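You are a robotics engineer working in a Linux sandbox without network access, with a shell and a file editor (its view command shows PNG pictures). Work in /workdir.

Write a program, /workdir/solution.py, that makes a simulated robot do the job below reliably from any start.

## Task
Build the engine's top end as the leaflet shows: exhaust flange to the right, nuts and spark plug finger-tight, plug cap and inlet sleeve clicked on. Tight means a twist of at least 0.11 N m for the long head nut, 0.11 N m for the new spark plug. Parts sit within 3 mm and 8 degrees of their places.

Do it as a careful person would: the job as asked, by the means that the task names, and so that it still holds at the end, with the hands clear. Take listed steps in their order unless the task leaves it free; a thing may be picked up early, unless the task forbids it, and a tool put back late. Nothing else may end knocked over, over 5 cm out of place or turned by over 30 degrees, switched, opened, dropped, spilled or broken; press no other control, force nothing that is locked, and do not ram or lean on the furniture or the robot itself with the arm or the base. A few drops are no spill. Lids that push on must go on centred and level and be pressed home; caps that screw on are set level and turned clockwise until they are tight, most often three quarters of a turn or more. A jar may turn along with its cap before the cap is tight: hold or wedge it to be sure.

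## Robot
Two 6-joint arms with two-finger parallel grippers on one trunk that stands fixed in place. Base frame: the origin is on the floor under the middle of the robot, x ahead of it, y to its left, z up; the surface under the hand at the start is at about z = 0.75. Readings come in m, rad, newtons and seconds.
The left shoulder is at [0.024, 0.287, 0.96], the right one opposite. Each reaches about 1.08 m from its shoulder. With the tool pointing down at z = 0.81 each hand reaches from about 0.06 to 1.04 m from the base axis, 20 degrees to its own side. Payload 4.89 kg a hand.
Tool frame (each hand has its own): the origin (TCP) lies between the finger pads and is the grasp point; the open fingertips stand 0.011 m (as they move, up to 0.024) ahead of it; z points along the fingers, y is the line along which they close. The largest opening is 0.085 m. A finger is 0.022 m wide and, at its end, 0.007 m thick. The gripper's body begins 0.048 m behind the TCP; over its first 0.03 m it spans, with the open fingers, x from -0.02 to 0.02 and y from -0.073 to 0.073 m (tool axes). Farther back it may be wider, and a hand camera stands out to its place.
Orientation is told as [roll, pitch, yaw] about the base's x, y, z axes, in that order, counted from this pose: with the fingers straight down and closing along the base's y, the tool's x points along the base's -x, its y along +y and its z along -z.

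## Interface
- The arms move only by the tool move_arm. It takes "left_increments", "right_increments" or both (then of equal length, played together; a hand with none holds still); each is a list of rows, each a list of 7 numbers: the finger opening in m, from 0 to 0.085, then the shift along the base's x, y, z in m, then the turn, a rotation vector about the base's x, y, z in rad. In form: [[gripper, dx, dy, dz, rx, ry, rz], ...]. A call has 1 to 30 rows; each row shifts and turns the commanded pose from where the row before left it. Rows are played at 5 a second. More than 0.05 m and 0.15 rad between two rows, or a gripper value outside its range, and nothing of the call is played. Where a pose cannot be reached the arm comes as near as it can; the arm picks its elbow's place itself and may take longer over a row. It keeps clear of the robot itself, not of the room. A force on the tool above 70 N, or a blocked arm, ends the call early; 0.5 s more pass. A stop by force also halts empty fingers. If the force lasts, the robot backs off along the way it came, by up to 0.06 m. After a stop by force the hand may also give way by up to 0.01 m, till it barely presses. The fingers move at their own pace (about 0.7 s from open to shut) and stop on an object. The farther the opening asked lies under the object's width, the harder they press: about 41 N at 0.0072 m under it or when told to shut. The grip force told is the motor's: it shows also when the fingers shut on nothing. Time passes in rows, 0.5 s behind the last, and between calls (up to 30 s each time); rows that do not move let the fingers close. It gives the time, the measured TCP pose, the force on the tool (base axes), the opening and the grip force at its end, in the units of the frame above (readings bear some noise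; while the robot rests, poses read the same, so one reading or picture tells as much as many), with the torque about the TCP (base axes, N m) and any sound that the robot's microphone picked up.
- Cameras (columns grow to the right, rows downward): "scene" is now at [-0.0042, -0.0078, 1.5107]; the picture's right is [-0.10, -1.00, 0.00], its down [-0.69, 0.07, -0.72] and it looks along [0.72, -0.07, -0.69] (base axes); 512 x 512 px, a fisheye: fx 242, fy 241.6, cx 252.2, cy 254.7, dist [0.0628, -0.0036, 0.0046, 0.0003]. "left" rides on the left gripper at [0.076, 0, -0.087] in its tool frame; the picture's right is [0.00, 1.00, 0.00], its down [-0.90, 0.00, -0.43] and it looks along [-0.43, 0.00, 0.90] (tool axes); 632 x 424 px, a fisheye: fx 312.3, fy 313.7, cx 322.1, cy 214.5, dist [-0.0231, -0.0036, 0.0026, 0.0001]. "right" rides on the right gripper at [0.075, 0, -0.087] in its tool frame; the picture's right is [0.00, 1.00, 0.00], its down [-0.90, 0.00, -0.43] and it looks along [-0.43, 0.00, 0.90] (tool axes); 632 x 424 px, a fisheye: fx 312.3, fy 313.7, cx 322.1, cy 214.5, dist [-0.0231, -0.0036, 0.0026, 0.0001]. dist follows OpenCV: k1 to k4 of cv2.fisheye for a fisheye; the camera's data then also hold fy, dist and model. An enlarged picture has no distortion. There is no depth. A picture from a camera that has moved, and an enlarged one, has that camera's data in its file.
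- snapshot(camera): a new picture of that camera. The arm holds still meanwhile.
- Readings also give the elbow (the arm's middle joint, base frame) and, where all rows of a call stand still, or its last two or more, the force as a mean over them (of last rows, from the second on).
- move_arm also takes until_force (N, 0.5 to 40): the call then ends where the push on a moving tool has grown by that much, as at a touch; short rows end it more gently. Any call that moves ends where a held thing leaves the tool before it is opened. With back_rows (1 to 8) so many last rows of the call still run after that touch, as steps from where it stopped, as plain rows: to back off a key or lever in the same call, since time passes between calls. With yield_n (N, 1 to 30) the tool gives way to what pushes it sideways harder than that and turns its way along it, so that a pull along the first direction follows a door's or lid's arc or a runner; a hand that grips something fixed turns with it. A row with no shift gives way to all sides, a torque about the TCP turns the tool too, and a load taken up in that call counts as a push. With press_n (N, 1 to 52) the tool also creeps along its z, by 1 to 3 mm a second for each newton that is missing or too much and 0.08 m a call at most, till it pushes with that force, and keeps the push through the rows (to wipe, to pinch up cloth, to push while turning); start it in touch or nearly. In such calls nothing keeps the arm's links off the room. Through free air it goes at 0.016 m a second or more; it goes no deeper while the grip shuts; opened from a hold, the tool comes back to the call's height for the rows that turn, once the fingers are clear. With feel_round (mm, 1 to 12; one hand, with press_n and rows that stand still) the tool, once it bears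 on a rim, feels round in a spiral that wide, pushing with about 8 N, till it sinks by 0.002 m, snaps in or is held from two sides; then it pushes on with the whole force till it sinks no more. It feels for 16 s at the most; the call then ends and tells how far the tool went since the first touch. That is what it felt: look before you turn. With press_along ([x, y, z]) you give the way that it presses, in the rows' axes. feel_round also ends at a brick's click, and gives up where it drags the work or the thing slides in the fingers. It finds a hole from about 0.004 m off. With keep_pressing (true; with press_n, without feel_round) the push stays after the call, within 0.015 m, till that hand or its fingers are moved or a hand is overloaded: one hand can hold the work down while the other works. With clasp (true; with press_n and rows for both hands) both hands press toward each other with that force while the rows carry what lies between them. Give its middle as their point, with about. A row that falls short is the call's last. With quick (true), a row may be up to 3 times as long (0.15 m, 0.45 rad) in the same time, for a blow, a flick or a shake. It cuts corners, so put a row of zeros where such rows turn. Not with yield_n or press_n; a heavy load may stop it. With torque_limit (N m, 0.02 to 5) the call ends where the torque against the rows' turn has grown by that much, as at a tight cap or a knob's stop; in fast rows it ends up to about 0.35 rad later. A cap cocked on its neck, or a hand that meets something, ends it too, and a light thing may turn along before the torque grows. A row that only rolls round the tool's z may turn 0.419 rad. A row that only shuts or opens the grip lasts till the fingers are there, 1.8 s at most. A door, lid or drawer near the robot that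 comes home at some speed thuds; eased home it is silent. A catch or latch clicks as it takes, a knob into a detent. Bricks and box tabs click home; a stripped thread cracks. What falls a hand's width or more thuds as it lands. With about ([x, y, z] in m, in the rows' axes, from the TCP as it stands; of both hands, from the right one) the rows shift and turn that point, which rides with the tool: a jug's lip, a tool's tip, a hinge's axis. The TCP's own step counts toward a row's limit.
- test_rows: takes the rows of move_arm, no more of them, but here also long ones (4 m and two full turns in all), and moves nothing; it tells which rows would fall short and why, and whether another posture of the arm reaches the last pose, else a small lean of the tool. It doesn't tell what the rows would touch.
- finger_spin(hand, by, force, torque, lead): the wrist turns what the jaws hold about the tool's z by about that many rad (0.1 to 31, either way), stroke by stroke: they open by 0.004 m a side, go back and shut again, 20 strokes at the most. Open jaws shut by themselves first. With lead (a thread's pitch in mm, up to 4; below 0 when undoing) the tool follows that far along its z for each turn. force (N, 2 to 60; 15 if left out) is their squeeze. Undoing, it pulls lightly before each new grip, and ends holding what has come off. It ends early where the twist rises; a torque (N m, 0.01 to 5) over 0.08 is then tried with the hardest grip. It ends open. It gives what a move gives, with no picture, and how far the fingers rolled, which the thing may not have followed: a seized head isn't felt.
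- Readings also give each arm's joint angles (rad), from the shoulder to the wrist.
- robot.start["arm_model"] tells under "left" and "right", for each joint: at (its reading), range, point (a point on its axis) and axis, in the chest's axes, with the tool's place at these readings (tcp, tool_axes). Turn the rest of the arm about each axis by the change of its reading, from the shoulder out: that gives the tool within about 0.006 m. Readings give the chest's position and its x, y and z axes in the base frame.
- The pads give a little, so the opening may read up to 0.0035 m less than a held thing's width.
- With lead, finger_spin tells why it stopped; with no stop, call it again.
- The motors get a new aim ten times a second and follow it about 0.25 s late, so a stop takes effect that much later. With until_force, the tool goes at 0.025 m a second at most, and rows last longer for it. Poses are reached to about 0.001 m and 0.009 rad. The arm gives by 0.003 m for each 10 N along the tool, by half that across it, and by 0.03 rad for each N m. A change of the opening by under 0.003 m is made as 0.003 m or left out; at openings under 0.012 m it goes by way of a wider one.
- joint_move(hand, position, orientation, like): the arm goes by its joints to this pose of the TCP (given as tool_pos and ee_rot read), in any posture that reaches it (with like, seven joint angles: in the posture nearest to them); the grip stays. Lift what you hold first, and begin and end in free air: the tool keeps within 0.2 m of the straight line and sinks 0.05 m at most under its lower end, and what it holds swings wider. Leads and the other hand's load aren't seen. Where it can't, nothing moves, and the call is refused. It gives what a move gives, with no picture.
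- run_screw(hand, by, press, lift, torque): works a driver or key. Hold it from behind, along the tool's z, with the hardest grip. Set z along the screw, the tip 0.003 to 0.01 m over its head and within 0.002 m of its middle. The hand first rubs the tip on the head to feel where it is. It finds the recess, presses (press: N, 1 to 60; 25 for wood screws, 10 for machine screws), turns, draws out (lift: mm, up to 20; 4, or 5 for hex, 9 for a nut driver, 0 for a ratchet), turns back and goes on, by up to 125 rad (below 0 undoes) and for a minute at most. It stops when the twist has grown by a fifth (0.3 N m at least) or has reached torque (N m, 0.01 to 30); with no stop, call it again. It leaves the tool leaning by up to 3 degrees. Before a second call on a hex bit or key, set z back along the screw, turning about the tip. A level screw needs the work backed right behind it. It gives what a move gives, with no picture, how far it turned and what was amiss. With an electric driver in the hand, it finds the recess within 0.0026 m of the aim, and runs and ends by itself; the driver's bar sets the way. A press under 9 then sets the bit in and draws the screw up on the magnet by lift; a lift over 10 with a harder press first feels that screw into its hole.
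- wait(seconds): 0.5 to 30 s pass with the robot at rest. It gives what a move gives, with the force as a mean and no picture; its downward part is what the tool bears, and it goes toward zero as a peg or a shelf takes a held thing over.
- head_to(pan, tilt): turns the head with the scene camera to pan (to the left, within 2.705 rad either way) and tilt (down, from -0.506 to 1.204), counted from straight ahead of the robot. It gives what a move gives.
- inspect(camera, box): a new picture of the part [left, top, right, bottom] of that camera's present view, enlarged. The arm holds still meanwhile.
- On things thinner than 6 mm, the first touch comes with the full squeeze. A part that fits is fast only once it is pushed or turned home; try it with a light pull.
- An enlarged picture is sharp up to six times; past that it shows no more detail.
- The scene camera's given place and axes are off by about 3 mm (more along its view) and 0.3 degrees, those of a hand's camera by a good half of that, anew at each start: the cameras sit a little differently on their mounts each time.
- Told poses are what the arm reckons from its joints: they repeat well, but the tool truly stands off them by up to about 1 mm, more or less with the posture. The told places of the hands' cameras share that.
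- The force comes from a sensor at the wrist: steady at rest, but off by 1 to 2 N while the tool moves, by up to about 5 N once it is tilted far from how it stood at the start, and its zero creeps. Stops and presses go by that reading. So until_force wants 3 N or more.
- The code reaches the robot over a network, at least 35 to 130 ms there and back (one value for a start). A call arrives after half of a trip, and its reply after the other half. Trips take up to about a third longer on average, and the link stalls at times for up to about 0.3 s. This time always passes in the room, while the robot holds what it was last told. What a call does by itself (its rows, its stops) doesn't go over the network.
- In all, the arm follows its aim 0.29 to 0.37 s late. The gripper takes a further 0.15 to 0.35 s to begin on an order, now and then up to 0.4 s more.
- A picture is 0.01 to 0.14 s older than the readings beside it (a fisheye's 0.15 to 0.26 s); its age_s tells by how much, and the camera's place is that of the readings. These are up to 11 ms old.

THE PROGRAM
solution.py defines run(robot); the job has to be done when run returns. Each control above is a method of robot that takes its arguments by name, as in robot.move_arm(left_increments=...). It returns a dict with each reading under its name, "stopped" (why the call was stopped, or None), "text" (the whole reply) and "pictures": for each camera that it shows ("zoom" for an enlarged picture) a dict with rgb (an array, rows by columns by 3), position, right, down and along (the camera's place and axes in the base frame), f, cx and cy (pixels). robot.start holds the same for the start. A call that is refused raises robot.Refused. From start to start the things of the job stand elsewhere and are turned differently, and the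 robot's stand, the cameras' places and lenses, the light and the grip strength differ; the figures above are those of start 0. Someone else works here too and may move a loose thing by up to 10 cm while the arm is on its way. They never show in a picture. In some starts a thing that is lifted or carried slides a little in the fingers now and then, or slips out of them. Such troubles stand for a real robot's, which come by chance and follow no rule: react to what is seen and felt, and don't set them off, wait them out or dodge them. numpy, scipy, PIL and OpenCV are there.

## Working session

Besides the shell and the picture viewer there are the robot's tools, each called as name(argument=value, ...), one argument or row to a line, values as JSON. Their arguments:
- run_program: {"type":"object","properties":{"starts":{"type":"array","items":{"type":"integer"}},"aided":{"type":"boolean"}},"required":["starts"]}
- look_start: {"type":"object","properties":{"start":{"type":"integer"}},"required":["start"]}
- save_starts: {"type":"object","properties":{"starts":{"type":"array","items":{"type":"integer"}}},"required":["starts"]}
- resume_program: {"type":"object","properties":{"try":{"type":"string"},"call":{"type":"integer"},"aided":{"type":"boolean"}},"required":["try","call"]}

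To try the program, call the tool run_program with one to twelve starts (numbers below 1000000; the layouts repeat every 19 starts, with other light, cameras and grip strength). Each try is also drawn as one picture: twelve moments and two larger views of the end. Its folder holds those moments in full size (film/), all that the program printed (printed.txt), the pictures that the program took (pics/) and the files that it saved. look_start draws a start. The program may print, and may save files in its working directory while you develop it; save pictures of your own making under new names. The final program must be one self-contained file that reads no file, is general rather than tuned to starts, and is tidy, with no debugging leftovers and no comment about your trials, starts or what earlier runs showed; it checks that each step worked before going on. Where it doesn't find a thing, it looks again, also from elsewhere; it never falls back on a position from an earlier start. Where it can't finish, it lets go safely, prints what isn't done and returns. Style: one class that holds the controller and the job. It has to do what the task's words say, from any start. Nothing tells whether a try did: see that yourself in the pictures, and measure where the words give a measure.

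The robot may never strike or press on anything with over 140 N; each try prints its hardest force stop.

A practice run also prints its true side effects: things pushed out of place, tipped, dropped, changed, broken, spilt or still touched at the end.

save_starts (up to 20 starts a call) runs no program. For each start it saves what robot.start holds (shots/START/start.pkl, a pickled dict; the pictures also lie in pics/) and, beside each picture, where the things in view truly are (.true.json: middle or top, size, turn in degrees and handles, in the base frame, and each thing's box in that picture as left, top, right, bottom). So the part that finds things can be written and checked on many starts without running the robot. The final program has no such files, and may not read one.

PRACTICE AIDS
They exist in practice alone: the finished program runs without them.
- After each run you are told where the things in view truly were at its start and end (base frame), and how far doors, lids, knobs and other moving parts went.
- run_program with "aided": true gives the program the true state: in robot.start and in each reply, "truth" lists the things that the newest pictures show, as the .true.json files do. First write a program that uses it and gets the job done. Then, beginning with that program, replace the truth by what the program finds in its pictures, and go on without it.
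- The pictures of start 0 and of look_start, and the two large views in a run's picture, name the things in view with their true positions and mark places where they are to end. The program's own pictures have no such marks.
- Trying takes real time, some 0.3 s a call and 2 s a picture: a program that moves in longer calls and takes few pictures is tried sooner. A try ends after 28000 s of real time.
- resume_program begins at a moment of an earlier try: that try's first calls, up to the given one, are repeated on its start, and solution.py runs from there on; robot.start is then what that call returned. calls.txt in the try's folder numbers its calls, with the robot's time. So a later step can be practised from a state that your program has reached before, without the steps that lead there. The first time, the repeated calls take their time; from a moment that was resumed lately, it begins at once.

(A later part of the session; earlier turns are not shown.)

run_program(
  starts=[30,38,39,42,43,45,47,48],
)

```text
start 30: the program ran to its end; ended at 2141 s after 687 calls; force stops 0; side effects: en head gasket on the floor; picture: runs/036_start30/film.png
truly, at the start (base frame, m): green foot gasket middle [0.805, 0.215, 0.763], turned -90.0 degrees; cylinder barrel middle [0.722, 0.077, 0.785], turned 94.0 degrees; copper head gasket middle [0.681, 0.214, 0.763], turned -92.0 degrees; cylinder head middle [0.855, 0.079, 0.765], turned 81.0 degrees; hollow dowel middle [0.635, -0.223, 0.758], turned 158.0 degrees; hollow dowel middle [0.847, -0.392, 0.758], turned -66.0 degrees; head washer middle [0.743, -0.268, 0.763], turned -90.0 degrees; head washer middle [0.651, -0.268, 0.763], turned -90.0 degrees; head washer middle [0.697, -0.268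, 0.763], turned -90.0 degrees; head washer middle [0.789, -0.268, 0.763], turned -90.0 degrees; long head nut middle [0.659, -0.344, 0.756], turned 158.0 degrees; long head nut middle [0.801, -0.412, 0.756], turned -156.0 degrees; long head nut middle [0.884, -0.257, 0.756], turned -1.0 degrees; long head nut middle [0.739, -0.378, 0.756], turned -38.0 degrees; new spark plug middle [0.694, -0.568, 0.76], turned 146.0 degrees; red plug cap middle [0.885, -0.307, 0.76], turned 176.0 degrees
truly, at the end (base frame, m): green foot gasket middle [0.775, -0.121, 0.799], turned -90.0 degrees; cylinder barrel middle [0.775, -0.128, 0.834], turned -90.0 degrees; copper head gasket middle [0.36, -0.658, 0.001], turned 79.0 degrees; cylinder head middle [0.882, 0.082, 0.765], turned 77.0 degrees; hollow dowel middle [0.808, -0.153, 0.806], turned 83.0 degrees; hollow dowel middle [0.742, -0.088, 0.806], turned -22.0 degrees; head washer middle [0.743, -0.268, 0.763], turned -90.0 degrees; head washer middle [0.651, -0.268, 0.763], turned -90.0 degrees; head washer middle [0.697, -0.268, 0.763], turned -90.0 degrees; head washer middle [0.789, -0.268, 0.763], turned -90.0 degrees; long head nut middle [0.659, -0.344, 0.756], turned 158.0 degrees; long head nut middle [0.801, -0.412, 0.756], turned -156.0 degrees; long head nut middle [0.884, -0.257, 0.756], turned -1.0 degrees; long head nut middle [0.739, -0.378, 0.756], turned -38.0 degrees; new spark plug middle [0.694, -0.568, 0.76], turned 146.0 degrees; red plug cap middle [0.885, -0.307, 0.76], turned 176.0 degrees
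_gasket_make_out q 0.13 d [-2.  -2.   0.2] t [-3.3 -0.   0. ]
    fit 2288_gasket_make_out q 0.20 d [-2.1 -5.4  1.7] t [-1.8  4.9  4.4]
    fit 2289_gasket_make_out q 0.15 d [ 0.1  0.4 -0.1] t [-3.2  2.9 -0.8]
    stock 2290 at [ 42. 334.] + gasket[42, 326]0.9 - gasket[42, 334]0.9
    fit 2291_gasket_measure q 0.10 d [-0.2  3.4  0.2] t [-0.   0.   0.1]
    fit 2292_gasket_measure q 0.22 d [-2.   0.2 -0.9] t [-0.4  0.2  0.1]
    fit 2293_gasket_make_out q 0.18 d [-4.6  0.1 -2.6] t [-5.2  1.2  1.1]
    fit 2294_gasket_make_out q 0.18 d [-4.5 -1.  -2.4] t [-0.2 -5.   1.4]
    fit 2295_gasket_make_out q 0.13 d [-2.3  2.8  1.7] t [-1.3  4.2 -0.3]
    fit 2296_gasket_make_out q 0.20 d [0.4 3.  2.7] t [ 1.  -6.5  1. ]
    fit 2297_gasket_make_out q 0.24 d [-5.8  2.8  1.6] t [ 5.6 -0.1  0. ]
    fit 2298_gasket_make_out q 0.20 d [2.4 2.8 3.2] t [ 0.8  6.3 -0.7]
    fit 2299_gasket_make_out q 0.13 d [0.7 3.6 1.7] t [-5.5  3.7 -3.3]
    fit 2300_gasket_make_out q 0.17 d [-4.9 -0.1 -1.8] t [-3.1  8.2  1. ]
    fit 2301_gasket_make_out q 0.19 d [-4.1 -4.5 -5.6] t [-1.6 -1.1 -0.9]
    fit 2302_gasket_make_out q 0.16 d [-2.8 -5.2 -3.7] t [ 2.3 -4.9  4.5]
    fit 2303_gasket_make_out q 0.11 d [-0.8 -3.4 -2.5] t [1.  1.1 0.1]
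    fit 2304_gasket_make_out q 0.13 d [-3.9  0.2 -0.8] t [ 2.8 -2.1 -3.1]
    fit 2305_gasket_make_out q 0.23 d [-0.5 -2.5 -2.5] t [-4.7  0.1  0.2]
    fit 2306_gasket_make_out q 0.12 d [0.8 3.  2.9] t [ 4.7  5.2 -3.7]
    fit 2307_gasket_make_out q 0.06 d [ 1.7 -2.2 -1.7] t [-2.7  0.1 -0.3]
    fit 2308_gasket_make_out q 0.16 d [ 0.1 -5.1 -3.5] t [ 1.7  7.1 -2.8]
    fit 2309_gasket_make_out q 0.03 d [-1.2 -1.4 -1.7] t [-0.6  0.3  0.2]
    fit 2310_gasket_make_out q 0.11 d [-2.7 -5.8 -4.8] t [-0.6 -3.4  5.4]
    fit 2311_gasket_make_out q 0.11 d [ 0.1 -3.2 -2. ] t [ 1.4 -2.6  0.3]
    fit 2312_gasket_make_out q 0.06 d [-1.2  0.2  0.2] t [ 2.9 -0.1 -1.3]
    fit 2313_gasket_make_out q 0.21 d [ 0.6 -2.6 -1.7] t [2.3 0.  0.2]
    fit 2314_gasket_make_out q 0.07 d [0.1 0.3 0.7] t [2.2 0.5 0.3]
    fit 2315_gasket_make_out q 0.06 d [-0.1 -3.5 -2.5] t [ 0.4  2.2 -2.8]
    fit 2316_gasket_make_out q 0.04 d [ 0.7 -5.4 -5.1] t [-1.3  1.  -1.5]
Trying again: the copper head gasket has not come to stand ready.
Stopped: the copper head gasket could not be fitted.
Not done: copper head gasket, cylinder head, head washer, head washer, head washer, head washer, long head nut, long head nut, long head nut, long head nut, new spark plug, red plug cap, inlet sleeve.

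start 38: the program ran to its end; ended at 2065 s after 668 calls; force stops 0; side effects: none; picture: runs/036_start38/film.png
truly, at the start (base frame, m): green foot gasket middle [0.805, 0.265, 0.763], turned -90.0 degrees; cylinder barrel middle [0.687, 0.119, 0.785], turned -142.0 degrees; copper head gasket middle [0.682, 0.265, 0.763], turned -90.0 degrees; cylinder head middle [0.855, 0.105, 0.765], turned 160.0 degrees; hollow dowel middle [0.664, -0.312, 0.758], turned -89.0 degrees; hollow dowel middle [0.685, -0.345, 0.758], turned 71.0 degrees; head washer middle [0.743, -0.218, 0.763], turned -90.0 degrees; head washer middle [0.651, -0.218, 0.763], turned -90.0 degrees; head washer middle [0.697, -0.218, 0.763], turned -90.0 degrees; head washer middle [0.789, -0.218, 0.763], turned -90.0 degrees; long head nut middle [0.622, -0.158, 0.756], turned 84.0 degrees; long head nut middle [0.646, -0.271, 0.756], turned 130.0 degrees; long head nut middle [0.85, -0.34, 0.756], turned 0.0 degrees; long head nut middle [0.819, -0.275, 0.756], turned 53.0 degrees; new spark plug middle [0.683, -0.541, 0.76], turned -117.0 degrees; red plug cap middle [0.788, -0.367, 0.76], turned -49.0 degrees
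truly, at the end (base frame, m): green foot gasket middle [0.775, -0.07, 0.799], turned -180.0 degrees; cylinder barrel middle [0.775, -0.077, 0.834], turned -90.0 degrees; copper head gasket middle [0.775, -0.069, 0.87], turned 180.0 degrees; cylinder head middle [0.775, -0.069, 0.886], turned -90.0 degrees; hollow dowel middle [0.808, -0.102, 0.806], turned -148.0 degrees; hollow dowel middle [0.742, -0.038, 0.806], turned -171.0 degrees; head washer middle [0.808, -0.037, 0.888], turned -45.0 degrees; head washer middle [0.743, -0.102, 0.888], turned -45.0 degrees; head washer middle [0.743, -0.037, 0.888], turned -136.0 degrees; head washer middle [0.808, -0.102, 0.888], turned -134.0 degrees; long head nut middle [0.808, -0.037, 0.901], turned 74.0 degrees; long head nut middle [0.742, -0.103, 0.901], turned 77.0 degrees; long head nut middle [0.808, -0.103, 0.901], turned 69.0 degrees; long head nut middle [0.742, -0.037, 0.901], turned 67.0 degrees; new spark plug middle [0.775, -0.069, 0.912], turned -144.0 degrees; red plug cap middle [0.775, -0.069, 0.942], turned -53.0 degrees
e=6: tcp [ -60.2 -242.    31.1] F [ 0.5 -0.1  0.5] gap 44.8/0.0 
1991.4 #630 r jaws 31.0: tcp [ -60.3 -242.    31.3] F [0.6 0.  1.5] gap 31.8/5.0 
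2002.8 #634 r until_force=3: tcp [ -46.9 -252.2   26.6] part [ -50.  -240.2   -1.5] F [ 0.   0.5 -1.3] gap 31.8/4.1 stopped in row 8 (right hand): FORCE
2005.8 #636 r jaws 38.0: tcp [ -46.8 -252.1   27.7] part [ -49.9 -240.1   -0.4] F [-0.1  0.6 -1.3] gap 38.1/0.1 
    stock 268 at [ -50. -240.] + -
    fit 269_sleeve_measure q 0.88 d [-0.7 -0.2  0.1] t [-0. -0. -0.]
    fit 270_sleeve_measure q 0.59 d [ 0.6 -0.6 -0. ] t [0. 0. 0.]
  pick inlet sleeve right at [ -49.1 -239.4   16.1] lean 0 w 35/44 cost 0.3 -> seat
    fit 271_sleeve_measure q 0.84 d [-0.7  0.2  0.2] t [-0. -0. -0.]
2021.2 #644 r until_force=6: tcp [ -50.  -238.7   36.7] F [0.6 0.1 0.1] gap 44.1/0.1 
2024.0 #646 r jaws 31.0: tcp [ -49.9 -238.7   37.1] F [1.  0.1 0.7] gap 31.8/3.0 
    fit 272_engine_engine_in q 0.62 d [-0.5 -0.  -0. ] t [-0.  0.  0.]
    fit 273_sleeve_check_grip q 0.77 d [ 0.2  0.5 -0.2] t [ 0.  -0.6  0. ]
2035.2 #653 r settled [ 0.2 -0.1  0.2]: tcp [-81.9  -0.1  92.7] part [-82.1  -0.2  56.1] F [ 0.2 -0.3 -0.7] gap 34.7/14.7 
2036.9 #654 r until_force=5: tcp [-82.    0.   89.2] part [-82.3  -0.1  52.6] F [ 0.7  0.1 -0.1] gap 34.7/14.5 stopped in row 6 (right hand): FORCE
2043.9 #655 r press_n=8 feel_round=3: tcp [-82.9  -0.4  82. ] part [-82.8  -0.1  45.4] F [0.6 1.4 2. ] gap 34.7/15.0 the right tool went since the first touch: [-0.0009, -0.0006, 0.0002] | stopped in row 3 (right hand): it sank and bears again, or is held from two sides
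    fit 274_sleeve_check_grip q 0.73 d [ 0.   0.  -0.2] t [0.  0.3 0. ]
2046.0 #657 r jaws 39.7: tcp [-82.9  -0.4  82. ] part [-82.8  -0.1  45.7] F [0.4 0.2 0.7] gap 39.9/0.0 
    fit 275_engine_engine_in q 1.00 d [-0.4  0.2 -0.1] t [-0. -0.  0.]
    fit 276_sleeve_fit_in_seat q 0.72 d [ 0.5 -0.1  0.2] t [-0.2 -0.6 -0. ]
  SEAT inlet sleeve (array([ 0.7, -0.1,  0.2]), np.float64(0.6))
2054.0 #662 r until_force=4: tcp [-82.1   0.3 100.4] F [0.4 0.2 1.8] gap 23.1/0.1 stopped in row 9 (right hand): FORCE
2055.8 #663 r press_n=15: tcp [-82.1   0.4  99. ] F [-2.5  2.1 15.5] gap 23.4/0.9 heard: snap
2057.1 #664 r press_n=1: tcp [-82.   -0.5  99.2] F [0.3 0.7 1.5] gap 23.1/0.1 
    fit 277_engine_engine_in q 1.00 d [-0.3  0.1  0. ] t [ 0. -0. -0.]
    fit 278_sleeve_fit_in_seat q 0.73 d [0.2 0.2 0.2] t [-0.2 -0.7 -0. ]
  SEAT inlet sleeve (array([0.4, 0.1, 0.2]), np.float64(0.7))
The top end is built.

start 39: the program ran to its end; ended at 1979 s after 647 calls; force stops 0; side effects: none; picture: runs/036_start39/film.png
truly, at the start (base frame, m): green foot gasket middle [0.801, 0.264, 0.763], turned -90.0 degrees; cylinder barrel middle [0.673, 0.119, 0.785], turned -89.0 degrees; copper head gasket middle [0.682, 0.265, 0.763], turned -90.0 degrees; cylinder head middle [0.828, 0.123, 0.765], turned 75.0 degrees; hollow dowel middle [0.73, -0.28, 0.758], turned -70.0 degrees; hollow dowel middle [0.634, 0.019, 0.758], turned -2.0 degrees; head washer middle [0.743, -0.218, 0.763], turned -90.0 degrees; head washer middle [0.651, -0.218, 0.763], turned -90.0 degrees; head washer middle [0.697, -0.218, 0.763], turned -90.0 degrees; head washer middle [0.789, -0.218, 0.763], turned -90.0 degrees; long head nut middle [0.659, -0.317, 0.756], turned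 -148.0 degrees; long head nut middle [0.627, -0.143, 0.756], turned -45.0 degrees; long head nut middle [0.875, -0.275, 0.756], turned 49.0 degrees; long head nut middle [0.615, -0.264, 0.756], turned 47.0 degrees; new spark plug middle [0.628, -0.433, 0.76], turned 174.0 degrees; red plug cap middle [0.785, -0.304, 0.76], turned -82.0 degrees
truly, at the end (base frame, m): green foot gasket middle [0.775, -0.071, 0.799], turned -90.0 degrees; cylinder barrel middle [0.775, -0.077, 0.834], turned -90.0 degrees; copper head gasket middle [0.775, -0.07, 0.87], turned 0.0 degrees; cylinder head middle [0.775, -0.07, 0.886], turned 90.0 degrees; hollow dowel middle [0.743, -0.038, 0.806], turned 34.0 degrees; hollow dowel middle [0.808, -0.103, 0.806], turned -34.0 degrees; head washer middle [0.807, -0.037, 0.888], turned -45.0 degrees; head washer middle [0.743, -0.038, 0.888], turned -135.0 degrees; head washer middle [0.742, -0.102, 0.888], turned -45.0 degrees; head washer middle [0.807, -0.102, 0.888], turned -135.0 degrees; long head nut middle [0.742, -0.103, 0.901], turned 137.0 degrees; long head nut middle [0.808, -0.037, 0.901], turned -47.0 degrees; long head nut middle [0.808, -0.103, 0.901], turned 71.0 degrees; long head nut middle [0.742, -0.037, 0.901], turned 9.0 degrees; new spark plug middle [0.775, -0.07, 0.912], turned -144.0 degrees; red plug cap middle [0.775, -0.07, 0.942], turned -74.0 degrees
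 tcp [  0.5   0.  238. ] F [-2.5 -1.7 28.4] gap 0.0/23.0 heard: snap
1918.0 #612 r press_n=1: tcp [  0.5   0.  238.2] F [ 0.4 -0.2  3.4] gap 0.0/22.6 
    fit 251_plug_engine_in q 0.60 d [ 0.3 -0.5  0. ] t [-0.  -0.  -0.2]
    fit 252_cap_fit_in_seat q 0.83 d [-0.1  0.1 -0.2] t [-0.  -0.7 -0. ]
  SEAT red plug cap (array([ 0.2,  0. , -0.2]), np.float64(0.7))
STATE n16 call 615 clock 1920.8
===== 16 inlet sleeve
    stock 253 at [  50. -375.] + -
    fit 254_sleeve_measure q 0.85 d [-0.2 -0.2  0.2] t [-0. -0. -0.]
    fit 255_sleeve_measure q 0.59 d [ 0.9 -0.6 -0.1] t [ 0. -0.  0.]
  pick inlet sleeve right at [  49.  -374.5   16.2] lean 7 w 35/44 cost 0.2 -> seat
    fit 256_sleeve_measure q 0.80 d [-0.8  0.3  0.2] t [-0. -0.  0.]
1933.5 #622 r until_force=6: tcp [  45.1 -373.9   37. ] F [0.2 0.4 0.8] gap 44.0/0.1 
1936.3 #624 r jaws 31.0: tcp [  45.1 -373.8   37.3] F [0.  0.1 1.8] gap 32.0/1.7 
    fit 257_engine_engine_in q 0.92 d [ 0.4 -0.6  0. ] t [-0. -0.  0.]
    fit 258_sleeve_check_grip q 0.74 d [-0.2 -0.4  0.1] t [-0.  -0.4  0. ]
1953.3 #632 r settled [-0.1  0.3 -0.2]: tcp [-84.8  -1.2  92.8] part [-81.6  -0.3  55.7] F [1.  0.8 0.7] gap 34.8/16.4 
1954.9 #633 r until_force=5: tcp [-85.   -1.1  90.1] part [-81.8  -0.2  53. ] F [ 0.3 -0.1  1.1] gap 34.8/17.2 stopped in row 5 (right hand): FORCE
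1957.3 #634 r press_n=8 feel_round=3: tcp [-85.4  -1.3  82.7] part [-82.   -0.4  45.7] F [0.9 0.  2.4] gap 34.8/16.5 the right tool went since the first touch: [-0.0004, -0.0002, -0.0068] | stopped in row 3 (right hand): it sank and bears again, or is held from two sides
    fit 259_sleeve_check_grip q 0.70 d [-0.2  0.1 -0. ] t [-0.   1.1  0. ]
1959.4 #636 r jaws 39.8: tcp [-85.4  -1.6  81.9] part [-82.1  -0.6  44.9] F [0.  0.7 1.1] gap 40.0/0.1 
    fit 260_engine_engine_in q 0.95 d [-0.5 -0.5  0.1] t [-0.  0.  0.]
    fit 261_sleeve_fit_in_seat q 0.66 d [1.  0.1 0.3] t [-0.2 -0.4 -0. ]
  SEAT inlet sleeve (array([1.1, 0.1, 0.3]), np.float64(0.5))
1968.1 #641 r until_force=4: tcp [-81.8  -0.5 100.7] F [0.3 0.  1.8] gap 22.8/0.1 stopped in row 8 (right hand): FORCE
1969.8 #642 r press_n=15: tcp [-82.3  -0.1  99.2] F [-3.8 -0.5 13.8] gap 23.2/0.9 heard: snap
1971.2 #643 r press_n=1: tcp [-82.4  -0.2  99.3] F [0.6 0.5 1.2] gap 22.8/0.0 
    fit 262_engine_engine_in q 1.00 d [-0.5 -0.6  0.1] t [-0.  0.  0.]
    fit 263_sleeve_fit_in_seat q 0.67 d [0.4 0.  0.1] t [ 0.  -0.5  0. ]
  SEAT inlet sleeve (array([0.5, 0. , 0.1]), np.float64(0.5))
The top end is built.

start 42: the program ran to its end; ended at 1887 s after 597 calls; force stops 0; side effects: none; picture: runs/036_start42/film.png
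truly, at the start (base frame, m): green foot gasket middle [0.805, 0.215, 0.763], turned -90.0 degrees; cylinder barrel middle [0.697, 0.062, 0.785], turned -75.0 degrees; copper head gasket middle [0.683, 0.214, 0.763], turned -89.0 degrees; cylinder head middle [0.84, 0.075, 0.765], turned 1.0 degrees; hollow dowel middle [0.773, -0.449, 0.758], turned -127.0 degrees; hollow dowel middle [0.841, -0.271, 0.758], turned 63.0 degrees; head washer middle [0.743, -0.268, 0.763], turned -90.0 degrees; head washer middle [0.651, -0.268, 0.763], turned -90.0 degrees; head washer middle [0.693, -0.268, 0.763], turned -92.0 degrees; head washer middle [0.789, -0.268, 0.763], turned -90.0 degrees; long head nut middle [0.66, -0.374, 0.756], turned -165.0 degrees; long head nut middle [0.722, -0.333, 0.762], turned -82.0 degrees; long head nut middle [0.842, -0.315, 0.756], turned -44.0 degrees; long head nut middle [0.79, -0.363, 0.756], turned -98.0 degrees; new spark plug middle [0.711, -0.436, 0.76], turned -88.0 degrees; red plug cap middle [0.885, -0.395, 0.76], turned -5.0 degrees
truly, at the end (base frame, m): green foot gasket middle [0.776, -0.12, 0.799], turned -90.0 degrees; cylinder barrel middle [0.775, -0.127, 0.834], turned -90.0 degrees; copper head gasket middle [0.775, -0.12, 0.87], turned -90.0 degrees; cylinder head middle [0.775, -0.12, 0.886], turned -91.0 degrees; hollow dowel middle [0.742, -0.087, 0.806], turned 10.0 degrees; hollow dowel middle [0.808, -0.152, 0.806], turned 59.0 degrees; head washer middle [0.743, -0.087, 0.888], turned -136.0 degrees; head washer middle [0.808, -0.152, 0.888], turned -125.0 degrees; head washer middle [0.742, -0.152, 0.888], turned -47.0 degrees; head washer middle [0.808, -0.088, 0.888], turned -46.0 degrees; long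 head nut middle [0.808, -0.153, 0.901], turned 123.0 degrees; long head nut middle [0.742, -0.153, 0.901], turned -1.0 degrees; long head nut middle [0.742, -0.087, 0.901], turned -116.0 degrees; long head nut middle [0.808, -0.087, 0.901], turned -131.0 degrees; new spark plug middle [0.775, -0.12, 0.912], turned -122.0 degrees; red plug cap middle [0.775, -0.12, 0.942], turned -106.0 degrees
 in row 8 (right hand): FORCE
1824.8 #561 r press_n=15: tcp [  0.1  -0.2 238.5] F [-1.7 -0.3 13.1] gap 0.0/28.2 heard: snap
1826.1 #562 r press_n=1: tcp [  0.2  -0.2 238.6] F [-0.2  0.5  1.4] gap 0.0/28.4 
    fit 281_plug_engine_in q 0.25 d [ 0.8 -0.3  0. ] t [-0.  -0.  -0.1]
    fit 282_cap_fit_in_seat q 0.69 d [ 1.1 -0.   0.3] t [-0.2 -1.  -0. ]
  SEAT red plug cap (array([ 1.5, -0.1,  0.3]), np.float64(1.0))
STATE n16 call 565 clock 1829.0
===== 16 inlet sleeve
    stock 283 at [  52. -370.] + -
    fit 284_sleeve_measure q 0.89 d [-0.6 -0.3  0.2] t [-0. -0. -0.]
    fit 285_sleeve_measure q 0.60 d [ 0.5 -0.8 -0. ] t [ 0. -0.  0.]
  pick inlet sleeve right at [  51.8 -369.9   16.2] lean 7 w 35/44 cost 0.2 -> seat
    fit 286_sleeve_measure q 0.76 d [-0.6  0.1 -0.1] t [-0. -0.  0.]
1841.5 #572 r until_force=6: tcp [  48.5 -369.4   37. ] F [-0.2  1.   0.8] gap 44.3/0.1 
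1844.6 #574 r jaws 31.0: tcp [  48.4 -369.3   37.3] F [-0.8  0.8  1.3] gap 30.7/3.2 
    fit 287_engine_engine_in q 0.80 d [ 1.1 -0.   0. ] t [ 0.  0. -0.]
    fit 288_sleeve_check_grip q 0.67 d [-0.1 -0.1 -0.5] t [-0.  -0.4  0. ]
1860.5 #582 r settled [-0.3  0.1  0. ]: tcp [-83.8  -0.7  92.7] part [-81.3   0.1  55.9] F [-0.2  0.1 -0.2] gap 34.7/16.0 
1862.8 #583 r until_force=5: tcp [-83.5  -0.8  82.2] part [-81.   -0.1  45.4] F [-0.3  0.4  2.6] gap 34.7/16.2 
    fit 289_sleeve_check_grip q 0.66 d [ 0.   0.1 -0.2] t [-0.  0.  0.]
1864.9 #585 r jaws 39.7: tcp [-83.6  -0.7  81.2] part [-81.2   0.1  44.6] F [-0.1  0.7  0.4] gap 40.0/0.1 
    fit 290_engine_engine_in q 0.97 d [ 0.4 -0.5  0. ] t [-0. -0. -0.]
    fit 291_sleeve_fit_in_seat q 0.66 d [1.  0.2 0.2] t [-0.2 -0.5 -0. ]
  SEAT inlet sleeve (array([1.1, 0.1, 0.2]), np.float64(0.5))
1873.0 #590 r until_force=4: tcp [-81.6   0.2 100.8] F [0.  0.5 1.1] gap 23.2/0.0 stopped in row 9 (right hand): FORCE
1874.8 #591 r press_n=15: tcp [-81.6   0.4 100.5] F [-3.8 -1.  15. ] gap 23.6/1.5 
1877.2 #592 r press_n=28: tcp [-82.3   1.7  99.7] F [-6.8  0.6 27.4] gap 22.9/1.7 heard: snap
1878.5 #593 r press_n=1: tcp [-82.1   0.6  99.8] F [-0.4  0.5  1.6] gap 22.3/0.1 
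    fit 292_engine_engine_in q 1.00 d [ 0.4 -0.4 -0. ] t [-0. -0.  0.]
    fit 293_sleeve_fit_in_seat q 0.64 d [ 0.3  0.1 -0. ] t [-0.3 -0.5 -0. ]
    fit 294_sleeve_fit_in_seat q 0.63 d [-0.2  0.1 -2.7] t [-0.2 -0.7 -0. ]
    fit 295_sleeve_fit_in_seat q 0.58 d [-1.2 -0.3 -6.1] t [-1.2 -0.5  0. ]
  SEAT inlet sleeve (array([ 0.4, -0. , -0. ]), np.float64(0.6))
The top end is built.

start 43: the program ran to its end; ended at 2079 s after 712 calls; force stops 0; side effects: none; picture: runs/036_start43/film.png
truly, at the start (base frame, m): green foot gasket middle [0.805, 0.215, 0.763], turned -90.0 degrees; cylinder barrel middle [0.69, 0.047, 0.785], turned -94.0 degrees; copper head gasket middle [0.682, 0.215, 0.763], turned -90.0 degrees; cylinder head middle [0.839, 0.05, 0.765], turned -19.0 degrees; hollow dowel middle [0.857, -0.312, 0.758], turned -47.0 degrees; hollow dowel middle [0.655, -0.514, 0.758], turned 158.0 degrees; head washer middle [0.743, -0.268, 0.763], turned -90.0 degrees; head washer middle [0.651, -0.268, 0.763], turned -90.0 degrees; head washer middle [0.697, -0.268, 0.763], turned -90.0 degrees; head washer middle [0.789, -0.268, 0.763], turned -90.0 degrees; long head nut middle [0.635, -0.188, 0.756], turned -81.0 degrees; long head nut middle [0.838, -0.402, 0.756], turned 163.0 degrees; long head nut middle [0.888, -0.209, 0.756], turned -26.0 degrees; long head nut middle [0.753, -0.362, 0.756], turned -139.0 degrees; new spark plug middle [0.629, -0.438, 0.76], turned 136.0 degrees; red plug cap middle [0.693, -0.332, 0.76], turned -167.0 degrees
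truly, at the end (base frame, m): green foot gasket middle [0.775, -0.121, 0.799], turned -90.0 degrees; cylinder barrel middle [0.775, -0.127, 0.834], turned -90.0 degrees; copper head gasket middle [0.775, -0.121, 0.87], turned -90.0 degrees; cylinder head middle [0.775, -0.12, 0.886], turned -90.0 degrees; hollow dowel middle [0.743, -0.088, 0.806], turned 135.0 degrees; hollow dowel middle [0.808, -0.153, 0.806], turned 174.0 degrees; head washer middle [0.808, -0.153, 0.888], turned -135.0 degrees; head washer middle [0.742, -0.152, 0.888], turned -45.0 degrees; head washer middle [0.742, -0.087, 0.888], turned -135.0 degrees; head washer middle [0.808, -0.088, 0.888], turned -46.0 degrees; long head nut middle [0.807, -0.088, 0.901], turned 17.0 degrees; long head nut middle [0.742, -0.088, 0.901], turned -110.0 degrees; long head nut middle [0.807, -0.153, 0.901], turned -110.0 degrees; long head nut middle [0.742, -0.153, 0.901], turned -99.0 degrees; new spark plug middle [0.775, -0.12, 0.912], turned -19.0 degrees; red plug cap middle [0.775, -0.12, 0.942], turned -117.0 degrees
 -0.1 238.1] F [ 0.8 -0.7  2.4] gap 0.0/17.7 
    fit 264_plug_engine_in q 0.72 d [1.4 0.2 0. ] t [ 0.  -0.  -0.1]
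    fit 265_cap_fit_in_seat q 0.78 d [-0.1  0.1 -0.3] t [-0.2 -0.9 -0. ]
  SEAT red plug cap (array([ 0.3,  0.1, -0.3]), np.float64(0.9))
STATE n16 call 680 clock 2021.8
===== 16 inlet sleeve
    stock 266 at [  12. -398.] + -
    fit 267_sleeve_measure q 0.88 d [-0.4  0.3  0.1] t [-0. -0.  0.]
    fit 268_sleeve_measure q 0.59 d [ 0.6 -0.1  0. ] t [-0. -0.  0.]
  pick inlet sleeve right at [  12.9 -397.9   16.1] lean 7 w 35/44 cost 0.2 -> seat
    fit 269_sleeve_measure q 0.81 d [-1.1  0.2  0.3] t [-0. -0. -0.]
2034.0 #687 r until_force=6: tcp [   9.  -397.    36.9] F [ 0.6 -0.4 -0.1] gap 44.0/0.1 
2036.7 #689 r jaws 31.0: tcp [   9.1 -397.    37.3] F [ 0.9 -0.5  0.2] gap 31.2/3.3 
    fit 270_engine_engine_in q 0.71 d [ 1.  -0.3  0. ] t [-0.  0.  0.]
    fit 271_sleeve_check_grip q 0.72 d [ 0.1  0.1 -0.1] t [ 0.  -0.6 -0. ]
2052.8 #697 r settled [ 0.7 -0.4  0.2]: tcp [-82.8  -0.5  92.9] part [-80.3  -0.4  56.1] F [ 0.7 -0.3 -0.6] gap 34.8/13.9 
2054.1 #698 r until_force=5: tcp [-83.1  -0.4  89.8] part [-80.6  -0.3  53. ] F [ 0.  -0.5  0.3] gap 34.8/13.1 stopped in row 4 (right hand): FORCE
2059.6 #699 r press_n=8 feel_round=3: tcp [-85.1  -0.1  82.1] part [-81.9  -0.   45.3] F [ 1.  -0.2  0.2] gap 34.8/14.2 the right tool went since the first touch: [-0.0016, -0.0002, 0.0002] | stopped in row 3 (right hand): it sank and bears again, or is held from two sides
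    fit 272_sleeve_check_grip q 0.71 d [ 0.1  0.  -0.1] t [ 0.   0.3 -0. ]
2061.6 #701 r jaws 39.8: tcp [-85.1  -0.1  82. ] part [-82.   -0.   45.3] F [ 0.6 -0.2 -0.4] gap 40.0/0.1 
    fit 273_engine_engine_in q 1.00 d [ 0.5 -0.5 -0.1] t [-0. -0. -0.]
    fit 274_sleeve_fit_in_seat q 0.63 d [ 0.3 -0.2  0.1] t [ 0.  -0.6  0. ]
    fit 275_sleeve_fit_in_seat q 0.70 d [-0.4 -0.2 -2.1] t [-0.1 -0.8 -0. ]
  SEAT inlet sleeve (array([-0.1, -0.3,  1.9]), np.float64(0.8))
2069.9 #706 r until_force=4: tcp [-82.2  -0.2 100.7] F [ 0.5 -1.   1.2] gap 22.9/0.0 stopped in row 9 (right hand): FORCE
2071.6 #707 r press_n=15: tcp [-81.9   0.2  99.2] F [-2.6 -1.9 14.5] gap 23.1/0.7 heard: snap
2072.8 #708 r press_n=1: tcp [-81.9   0.1  99.3] F [ 0.9 -0.8  0.4] gap 22.9/0.1 
    fit 276_engine_engine_in q 1.00 d [ 0.5 -0.5 -0.1] t [-0. -0.  0.]
    fit 277_sleeve_fit_in_seat q 0.70 d [ 0.2 -0.   0.2] t [ 0.  -0.7  0. ]
  SEAT inlet sleeve (array([ 0.4, -0. ,  0.2]), np.float64(0.7))
The top end is built.

start 45: the program ran to its end; ended at 1963 s after 653 calls; force stops 0; side effects: none; picture: runs/036_start45/film.png
truly, at the start (base frame, m): green foot gasket middle [0.855, 0.215, 0.763], turned -90.0 degrees; cylinder barrel middle [0.739, 0.031, 0.785], turned -81.0 degrees; copper head gasket middle [0.732, 0.215, 0.763], turned -90.0 degrees; cylinder head middle [0.89, 0.056, 0.765], turned 27.0 degrees; hollow dowel middle [0.956, -0.238, 0.758], turned 120.0 degrees; hollow dowel middle [0.668, -0.318, 0.758], turned -25.0 degrees; head washer middle [0.793, -0.268, 0.763], turned -90.0 degrees; head washer middle [0.701, -0.268, 0.763], turned -90.0 degrees; head washer middle [0.747, -0.268, 0.763], turned -90.0 degrees; head washer middle [0.839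, -0.268, 0.763], turned -90.0 degrees; long head nut middle [0.726, -0.359, 0.756], turned 1.0 degrees; long head nut middle [0.773, -0.315, 0.756], turned -67.0 degrees; long head nut middle [0.923, -0.327, 0.756], turned 163.0 degrees; long head nut middle [0.881, -0.363, 0.756], turned -130.0 degrees; new spark plug middle [0.741, -0.451, 0.759], turned -169.0 degrees; red plug cap middle [0.939, -0.382, 0.76], turned -57.0 degrees
truly, at the end (base frame, m): green foot gasket middle [0.825, -0.12, 0.799], turned -90.0 degrees; cylinder barrel middle [0.825, -0.127, 0.834], turned -90.0 degrees; copper head gasket middle [0.825, -0.12, 0.87], turned -179.0 degrees; cylinder head middle [0.825, -0.12, 0.886], turned 90.0 degrees; hollow dowel middle [0.793, -0.088, 0.806], turned 107.0 degrees; head washer middle [0.858, -0.088, 0.888], turned -45.0 degrees; head washer middle [0.792, -0.087, 0.888], turned -135.0 degrees; head washer middle [0.793, -0.152, 0.888], turned -45.0 degrees; head washer middle [0.857, -0.153, 0.888], turned -133.0 degrees; long head nut middle [0.792, -0.087, 0.901], turned 67.0 degrees; long head nut middle [0.792, -0.153, 0.901], turned 138.0 degrees; long head nut middle [0.858, -0.153, 0.901], turned 69.0 degrees; long head nut middle [0.858, -0.087, 0.901], turned -106.0 degrees; new spark plug middle [0.825, -0.12, 0.912], turned -151.0 degrees; red plug cap middle [0.825, -0.12, 0.942], turned -66.0 degrees; inlet sleeve middle [0.743, -0.12, 0.81], turned -159.0 degrees
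0/32.6 stopped in row 9 (right hand): FORCE
1904.7 #616 r press_n=15: tcp [  0.4   0.1 239. ] F [ 0.   0.4 14.9] gap 0.0/30.5 
1906.3 #617 r press_n=28: tcp [  0.1   0.2 238. ] F [-2.4 -0.6 27.2] gap 0.0/30.1 heard: snap
1907.7 #618 r press_n=1: tcp [  0.2   0.2 238.1] F [0.3 0.8 3.4] gap 0.0/29.7 
    fit 261_plug_engine_in q 0.58 d [ 0.1  0.2 -0. ] t [-0. -0. -0.]
    fit 262_cap_fit_in_seat q 0.83 d [-0.  -0.  -0.3] t [ 0.1 -0.7  0. ]
  SEAT red plug cap (array([ 0.3,  0. , -0.3]), np.float64(0.7))
STATE n16 call 621 clock 1910.5
===== 16 inlet sleeve
    stock 263 at [ -26. -363.] + -
    fit 264_sleeve_measure q 0.87 d [-1.  -0.6  0.2] t [-0. -0. -0.]
    fit 265_sleeve_measure q 0.61 d [ 0.3 -1.  -0.1] t [-0. -0.  0.]
  pick inlet sleeve right at [ -25.7 -364.5   16.2] lean 7 w 35/44 cost 0.2 -> seat
    fit 266_sleeve_measure q 0.79 d [-0.6 -0.2  0.3] t [-0. -0. -0.]
1922.7 #628 r until_force=6: tcp [ -28.5 -364.7   37.9] F [ 0.5  0.9 -0.8] gap 44.5/0.0 
1925.9 #630 r : tcp [ -28.9 -364.3   37.5] F [ 0.9  0.7 -1.6] gap 31.5/3.3 stopped in row 3 (right hand): the held thing left the tool
1927.2 #631 r jaws 31.0: tcp [ -28.9 -364.3   37.5] F [ 1.   0.7 -1.4] gap 31.5/2.6 
    fit 267_engine_engine_in q 0.95 d [ 0.2 -0.5  0. ] t [-0. -0.  0.]
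    fit 268_sleeve_check_grip q 0.72 d [ 0.1  0.1 -0.2] t [-0.  -0.5  0. ]
1939.9 #639 r settled [0.7 0.5 0.2]: tcp [-83.2  -0.9  92.9] part [-81.2   0.   56. ] F [ 0.2  1.6 -1.2] gap 34.8/13.6 
1942.4 #640 r until_force=5: tcp [-84.1  -1.2  82.8] part [-81.7  -0.   46. ] F [-0.5  0.4  2.8] gap 34.8/14.2 
    fit 269_sleeve_check_grip q 0.66 d [ 0.2  0.  -0.1] t [-0.   3.6  0. ]
1944.3 #642 r jaws 39.8: tcp [-84.   -1.3  80.8] part [-83.1  -0.4  44. ] F [ 0.8  0.2 -1.2] gap 40.0/0.0 
    fit 270_engine_engine_in q 1.00 d [-1.  -0.1  0. ] t [-0.  0.  0.]
    fit 271_sleeve_fit_in_seat q 0.66 d [ 0.6 -0.3  0.2] t [ 0.1 -0.3  0. ]
  SEAT inlet sleeve (array([ 0.7, -0.3,  0.2]), np.float64(0.3))
1952.3 #647 r until_force=4: tcp [-81.6   0.4 100.7] F [ 0.2  0.6 -0.6] gap 23.5/0.4 stopped in row 9 (right hand): FORCE
1954.0 #648 r press_n=15: tcp [-81.5   0.9  99.3] F [-3.3 -0.8 14.9] gap 23.5/1.1 heard: snap
1955.3 #649 r press_n=1: tcp [-81.5   0.8  99.4] F [-0.2  0.3  1.5] gap 23.5/0.2 
    fit 272_engine_engine_in q 1.00 d [-1.  -0.2  0.1] t [-0.  0.  0.]
    fit 273_sleeve_fit_in_seat q 0.67 d [ 0.4 -0.1  0.1] t [ 0.  -0.4  0. ]
  SEAT inlet sleeve (array([ 0.5, -0.1,  0.1]), np.float64(0.4))
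The top end is built.

start 47: the program ran to its end; ended at 2030 s after 640 calls; force stops 0; side effects: none; picture: runs/036_start47/film.png
truly, at the start (base frame, m): green foot gasket middle [0.805, 0.365, 0.763], turned -90.0 degrees; cylinder barrel middle [0.666, 0.239, 0.785], turned -88.0 degrees; copper head gasket middle [0.682, 0.365, 0.763], turned -90.0 degrees; cylinder head middle [0.85, 0.226, 0.765], turned 93.0 degrees; hollow dowel middle [0.638, -0.396, 0.758], turned -70.0 degrees; hollow dowel middle [0.916, 0.0, 0.758], turned 20.0 degrees; head washer middle [0.743, -0.118, 0.763], turned -90.0 degrees; head washer middle [0.651, -0.118, 0.763], turned -90.0 degrees; head washer middle [0.697, -0.118, 0.763], turned -90.0 degrees; head washer middle [0.789, -0.118, 0.763], turned -90.0 degrees; long head nut middle [0.754, -0.215, 0.756], turned -175.0 degrees; long head nut middle [0.816, -0.164, 0.756], turned -70.0 degrees; long head nut middle [0.885, -0.09, 0.756], turned -14.0 degrees; long head nut middle [0.718, -0.198, 0.756], turned 7.0 degrees; new spark plug middle [0.625, -0.283, 0.76], turned 108.0 degrees; red plug cap middle [0.821, -0.294, 0.76], turned 55.0 degrees
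truly, at the end (base frame, m): green foot gasket middle [0.774, 0.03, 0.799], turned -180.0 degrees; cylinder barrel middle [0.775, 0.023, 0.834], turned -90.0 degrees; copper head gasket middle [0.775, 0.03, 0.87], turned 180.0 degrees; cylinder head middle [0.775, 0.03, 0.886], turned 90.0 degrees; hollow dowel middle [0.742, 0.062, 0.806], turned 79.0 degrees; head washer middle [0.743, -0.002, 0.888], turned -45.0 degrees; head washer middle [0.807, -0.002, 0.888], turned -133.0 degrees; head washer middle [0.743, 0.063, 0.888], turned -130.0 degrees; head washer middle [0.808, 0.063, 0.888], turned -45.0 degrees; long head nut middle [0.808, -0.003, 0.901], turned -112.0 degrees; long head nut middle [0.742, -0.003, 0.901], turned -104.0 degrees; long head nut middle [0.808, 0.062, 0.901], turned -108.0 degrees; long head nut middle [0.742, 0.062, 0.901], turned -113.0 degrees; new spark plug middle [0.775, 0.03, 0.912], turned 90.0 degrees; red plug cap middle [0.775, 0.03, 0.942], turned -77.0 degrees; inlet sleeve middle [0.693, 0.03, 0.81], turned -116.0 degrees
8_plug_engine_in q 0.57 d [-0.   0.4 -0. ] t [ 0.  -0.   0.1]
    fit 279_cap_fit_in_seat q 0.86 d [-0.   0.  -0.1] t [ 0.1 -0.7  0. ]
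  SEAT red plug cap (array([ 0.3,  0. , -0.1]), np.float64(0.7))
STATE n16 call 604 clock 1941.7
===== 16 inlet sleeve
    stock 280 at [ -37. -377.] + -
    fit 281_sleeve_measure q 0.87 d [-0.9  0.2  0.2] t [-0. -0.  0.]
    fit 282_sleeve_measure q 0.58 d [ 0.2  0.2 -0. ] t [-0. -0.  0.]
  pick inlet sleeve right at [ -36.7 -377.2   16.2] lean 7 w 35/44 cost 0.2 -> seat
    fit 283_sleeve_measure q 0.81 d [-0.4 -0.6  0.1] t [ 0. -0.  0.]
1954.5 #611 r until_force=6: tcp [ -40.2 -378.4   38.7] F [-0.1 -0.8  0.4] gap 44.4/0.1 
1957.7 #613 r : tcp [ -40.3 -378.4   38.2] F [-0.1 -1.1  0.4] gap 32.0/1.8 stopped in row 3 (right hand): the held thing left the tool
1959.1 #614 r jaws 31.0: tcp [ -40.3 -378.4   38.3] F [-0.2 -1.2  0.4] gap 32.0/2.4 
    fit 284_engine_engine_in q 0.89 d [-0.1 -0.3 -0. ] t [-0. -0.  0.]
    fit 285_sleeve_check_grip q 0.73 d [-0.2 -0.5 -0.1] t [-0.  -0.5  0. ]
1972.9 #622 r settled [ 0.5 -0.4 -0.9]: tcp [-84.6  -1.7  92.9] part [-81.6  -0.9  55. ] F [ 0.1 -0.9  0.5] gap 34.8/16.9 
1974.6 #623 r until_force=5: tcp [-84.6  -1.5  90.5] part [-81.7  -0.7  52.6] F [ 0.3 -1.2  0.1] gap 34.8/17.4 stopped in row 6 (right hand): FORCE
1992.4 #624 r press_n=8 feel_round=3: tcp [-83.3  -0.4  81.7] part [-79.8  -0.1  43.8] F [-11.   -8.6   8.3] gap 34.8/17.0 the right tool went since the first touch: [0.0016, 0.0011, -0.0016]
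    fit 286_sleeve_check_grip q 0.63 d [ 1.3 -0.  -0.2] t [ 0.  2. -0.]
1995.4 #626 r jaws 39.8: tcp [-83.4  -0.3  82.3] part [-81.6  -0.4  44.5] F [-0.3 -1.3 -0.2] gap 40.0/0.1 
    fit 287_engine_engine_in q 1.00 d [-1.   0.1 -0.1] t [ 0. -0.  0.]
    fit 288_sleeve_fit_in_seat q 0.67 d [ 0.9 -0.   0.3] t [-0.  -0.5 -0. ]
  SEAT inlet sleeve (array([ 1.1, -0. ,  0.3]), np.float64(0.5))
2010.3 #632 l until_force=4: tcp [-83.    0.4 100.5] F [ 0.  -0.3  1.3] gap 22.8/0.1 stopped in row 9 (left hand): FORCE
2012.1 #633 l press_n=15: tcp [-82.8   0.2 100.2] F [-2.8  1.2 14.7] gap 23.2/0.5 
2013.9 #634 l press_n=28: tcp [-83.1   0.   99.3] F [-6.   2.7 28.8] gap 23.6/2.4 heard: snap
2015.3 #635 l press_n=1: tcp [-83.    0.3  99.4] F [0.3 0.1 1.5] gap 22.8/0.0 
    fit 289_engine_engine_in q 1.00 d [-1.   0.2 -0.1] t [ 0. -0.  0.]
    fit 290_sleeve_fit_in_seat q 0.69 d [ 0.3 -0.2  0.1] t [ 0.1 -0.5  0. ]
  SEAT inlet sleeve (array([ 0.5, -0.2,  0.1]), np.float64(0.5))
The top end is built.

start 48: the program ran to its end; ended at 2165 s after 752 calls; force stops 0; side effects: none; picture: runs/036_start48/film.png
truly, at the start (base frame, m): green foot gasket middle [0.855, 0.215, 0.763], turned -90.0 degrees; cylinder barrel middle [0.706, 0.081, 0.785], turned 167.0 degrees; copper head gasket middle [0.732, 0.215, 0.763], turned -90.0 degrees; cylinder head middle [0.898, 0.039, 0.765], turned -95.0 degrees; hollow dowel middle [0.779, -0.548, 0.758], turned -97.0 degrees; head washer middle [0.793, -0.268, 0.763], turned -90.0 degrees; head washer middle [0.701, -0.268, 0.763], turned -90.0 degrees; head washer middle [0.747, -0.268, 0.763], turned -90.0 degrees; head washer middle [0.839, -0.268, 0.763], turned -90.0 degrees; long head nut middle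 [0.66, -0.193, 0.756], turned -112.0 degrees; long head nut middle [0.727, -0.227, 0.756], turned 76.0 degrees; long head nut middle [0.905, -0.26, 0.756], turned -4.0 degrees; long head nut middle [0.778, -0.328, 0.756], turned 49.0 degrees; new spark plug middle [0.682, -0.35, 0.76], turned 87.0 degrees; red plug cap middle [0.847, -0.352, 0.76], turned -24.0 degrees; inlet sleeve middle [0.71, -0.412, 0.766], turned -160.0 degrees
truly, at the end (base frame, m): green foot gasket middle [0.826, -0.12, 0.799], turned -90.0 degrees; cylinder barrel middle [0.825, -0.127, 0.834], turned -90.0 degrees; copper head gasket middle [0.825, -0.12, 0.87], turned -90.0 degrees; cylinder head middle [0.825, -0.119, 0.886], turned -90.0 degrees; hollow dowel middle [0.793, -0.088, 0.806], turned 30.0 degrees; head washer middle [0.792, -0.087, 0.888], turned -135.0 degrees; head washer middle [0.857, -0.152, 0.888], turned -135.0 degrees; head washer middle [0.793, -0.152, 0.888], turned -44.0 degrees; head washer middle [0.857, -0.087, 0.888], turned -45.0 degrees; long head nut middle [0.858, -0.087, 0.901], turned 75.0 degrees; long head nut middle [0.858, -0.153, 0.901], turned -28.0 degrees; long head nut middle [0.792, -0.153, 0.901], turned 77.0 degrees; new spark plug middle [0.825, -0.119, 0.912], turned -123.0 degrees; red plug cap middle [0.825, -0.119, 0.942], turned -75.0 degrees; inlet sleeve middle [0.743, -0.12, 0.81], turned -70.0 degrees
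-0.2  0.6  1.3] gap 32.1/2.2 
2097.5 #714 r : tcp [-115.8 -289.3   65.7] part [-115.9 -292.2   28.6] F [-0.6  0.6  0. ] gap 31.2/0.0 stopped in row 5 (right hand): the held thing left the tool
Trying again: the right arm stopped in row 5 (right hand): the held thing left the tool; the commanded pose is now the measured one.
2100.1 #716 r jaws 38.0: tcp [-115.8 -289.3   65.7] part [-115.9 -292.2   28.6] F [-0.5  0.9  0. ] gap 37.9/0.1 
    stock 304 at [-116. -292.] + sleeve[-114, -292]2.0 -
    stock 305 at [-114. -292.] + -
    fit 306_sleeve_measure q 0.85 d [ 0.8 -0.1  0.2] t [-0.  0.  0.]
    fit 307_sleeve_measure q 0.61 d [ 0.9 -1.2 -0.1] t [-0.  0. -0.]
  pick inlet sleeve right at [-115.8 -293.1   16.2] lean 0 w 35/44 cost 0.6 -> seat
    fit 308_sleeve_measure q 0.81 d [0.2 0.5 0.3] t [-0. -0.  0.]
2121.4 #726 r until_force=6: tcp [-115.2 -291.8   37.2] F [-0.4  0.3  0.6] gap 44.4/0.1 
2124.8 #728 r : tcp [-115.1 -291.8   36.8] F [-0.6  0.8  0.8] gap 34.9/1.1 stopped in row 3 (right hand): the held thing left the tool
2126.1 #729 r jaws 31.0: tcp [-115.2 -291.8   36.9] F [-0.6  0.8  0.6] gap 32.1/2.5 
    fit 309_engine_engine_in q 0.54 d [-0.  0.  0.] t [-0.  0.  0.]
    fit 310_sleeve_check_grip q 0.69 d [ 0.1  0.5 -0.4] t [ 0.  -0.5 -0. ]
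2140.5 #737 r settled [ 0.5 -0.1  0.3]: tcp [-82.   -0.3  92.2] part [-81.4  -0.4  56.2] F [-0.9  1.   0.2] gap 34.9/11.6 
2143.1 #738 r until_force=5: tcp [-82.5  -0.3  81.8] part [-81.8  -0.4  45.8] F [-0.9  0.4  4.3] gap 34.9/11.7 
    fit 311_sleeve_check_grip q 0.69 d [ 0.1 -0.2 -0.1] t [ 0. -0.  0.]
2145.2 #740 r jaws 39.9: tcp [-82.3  -0.2  79.6] part [-82.   -0.4  43.8] F [-0.4  1.2  1.1] gap 40.0/0.1 
    fit 312_engine_engine_in q 1.00 d [ 0.2 -0.3  0.1] t [-0.  0. -0.]
    fit 313_sleeve_fit_in_seat q 0.67 d [0.7 0.2 0.2] t [-0.1 -0.4 -0. ]
  SEAT inlet sleeve (array([0.9, 0.2, 0.2]), np.float64(0.4))
2152.9 #745 r until_force=4: tcp [-82.   -0.5 100.9] F [-0.8  0.5  1.7] gap 23.2/0.0 stopped in row 9 (right hand): FORCE
2154.7 #746 r press_n=15: tcp [-81.6  -0.3 100.7] F [-3.6  0.2 14.7] gap 23.2/1.4 
2156.4 #747 r press_n=28: tcp [-82.2  -0.2  99.7] F [-7.2 -0.9 26.9] gap 23.9/2.8 heard: snap
2157.7 #748 r press_n=1: tcp [-82.1  -0.5  99.8] F [-0.8  0.5  1.1] gap 23.2/0.0 
    fit 314_engine_engine_in q 1.00 d [ 0.1 -0.3  0.1] t [-0.  0.  0.]
    fit 315_sleeve_fit_in_seat q 0.67 d [0.4 0.1 0. ] t [-0.2 -0.5 -0. ]
  SEAT inlet sleeve (array([0.6, 0.1, 0. ]), np.float64(0.5))
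The top end is built.
```

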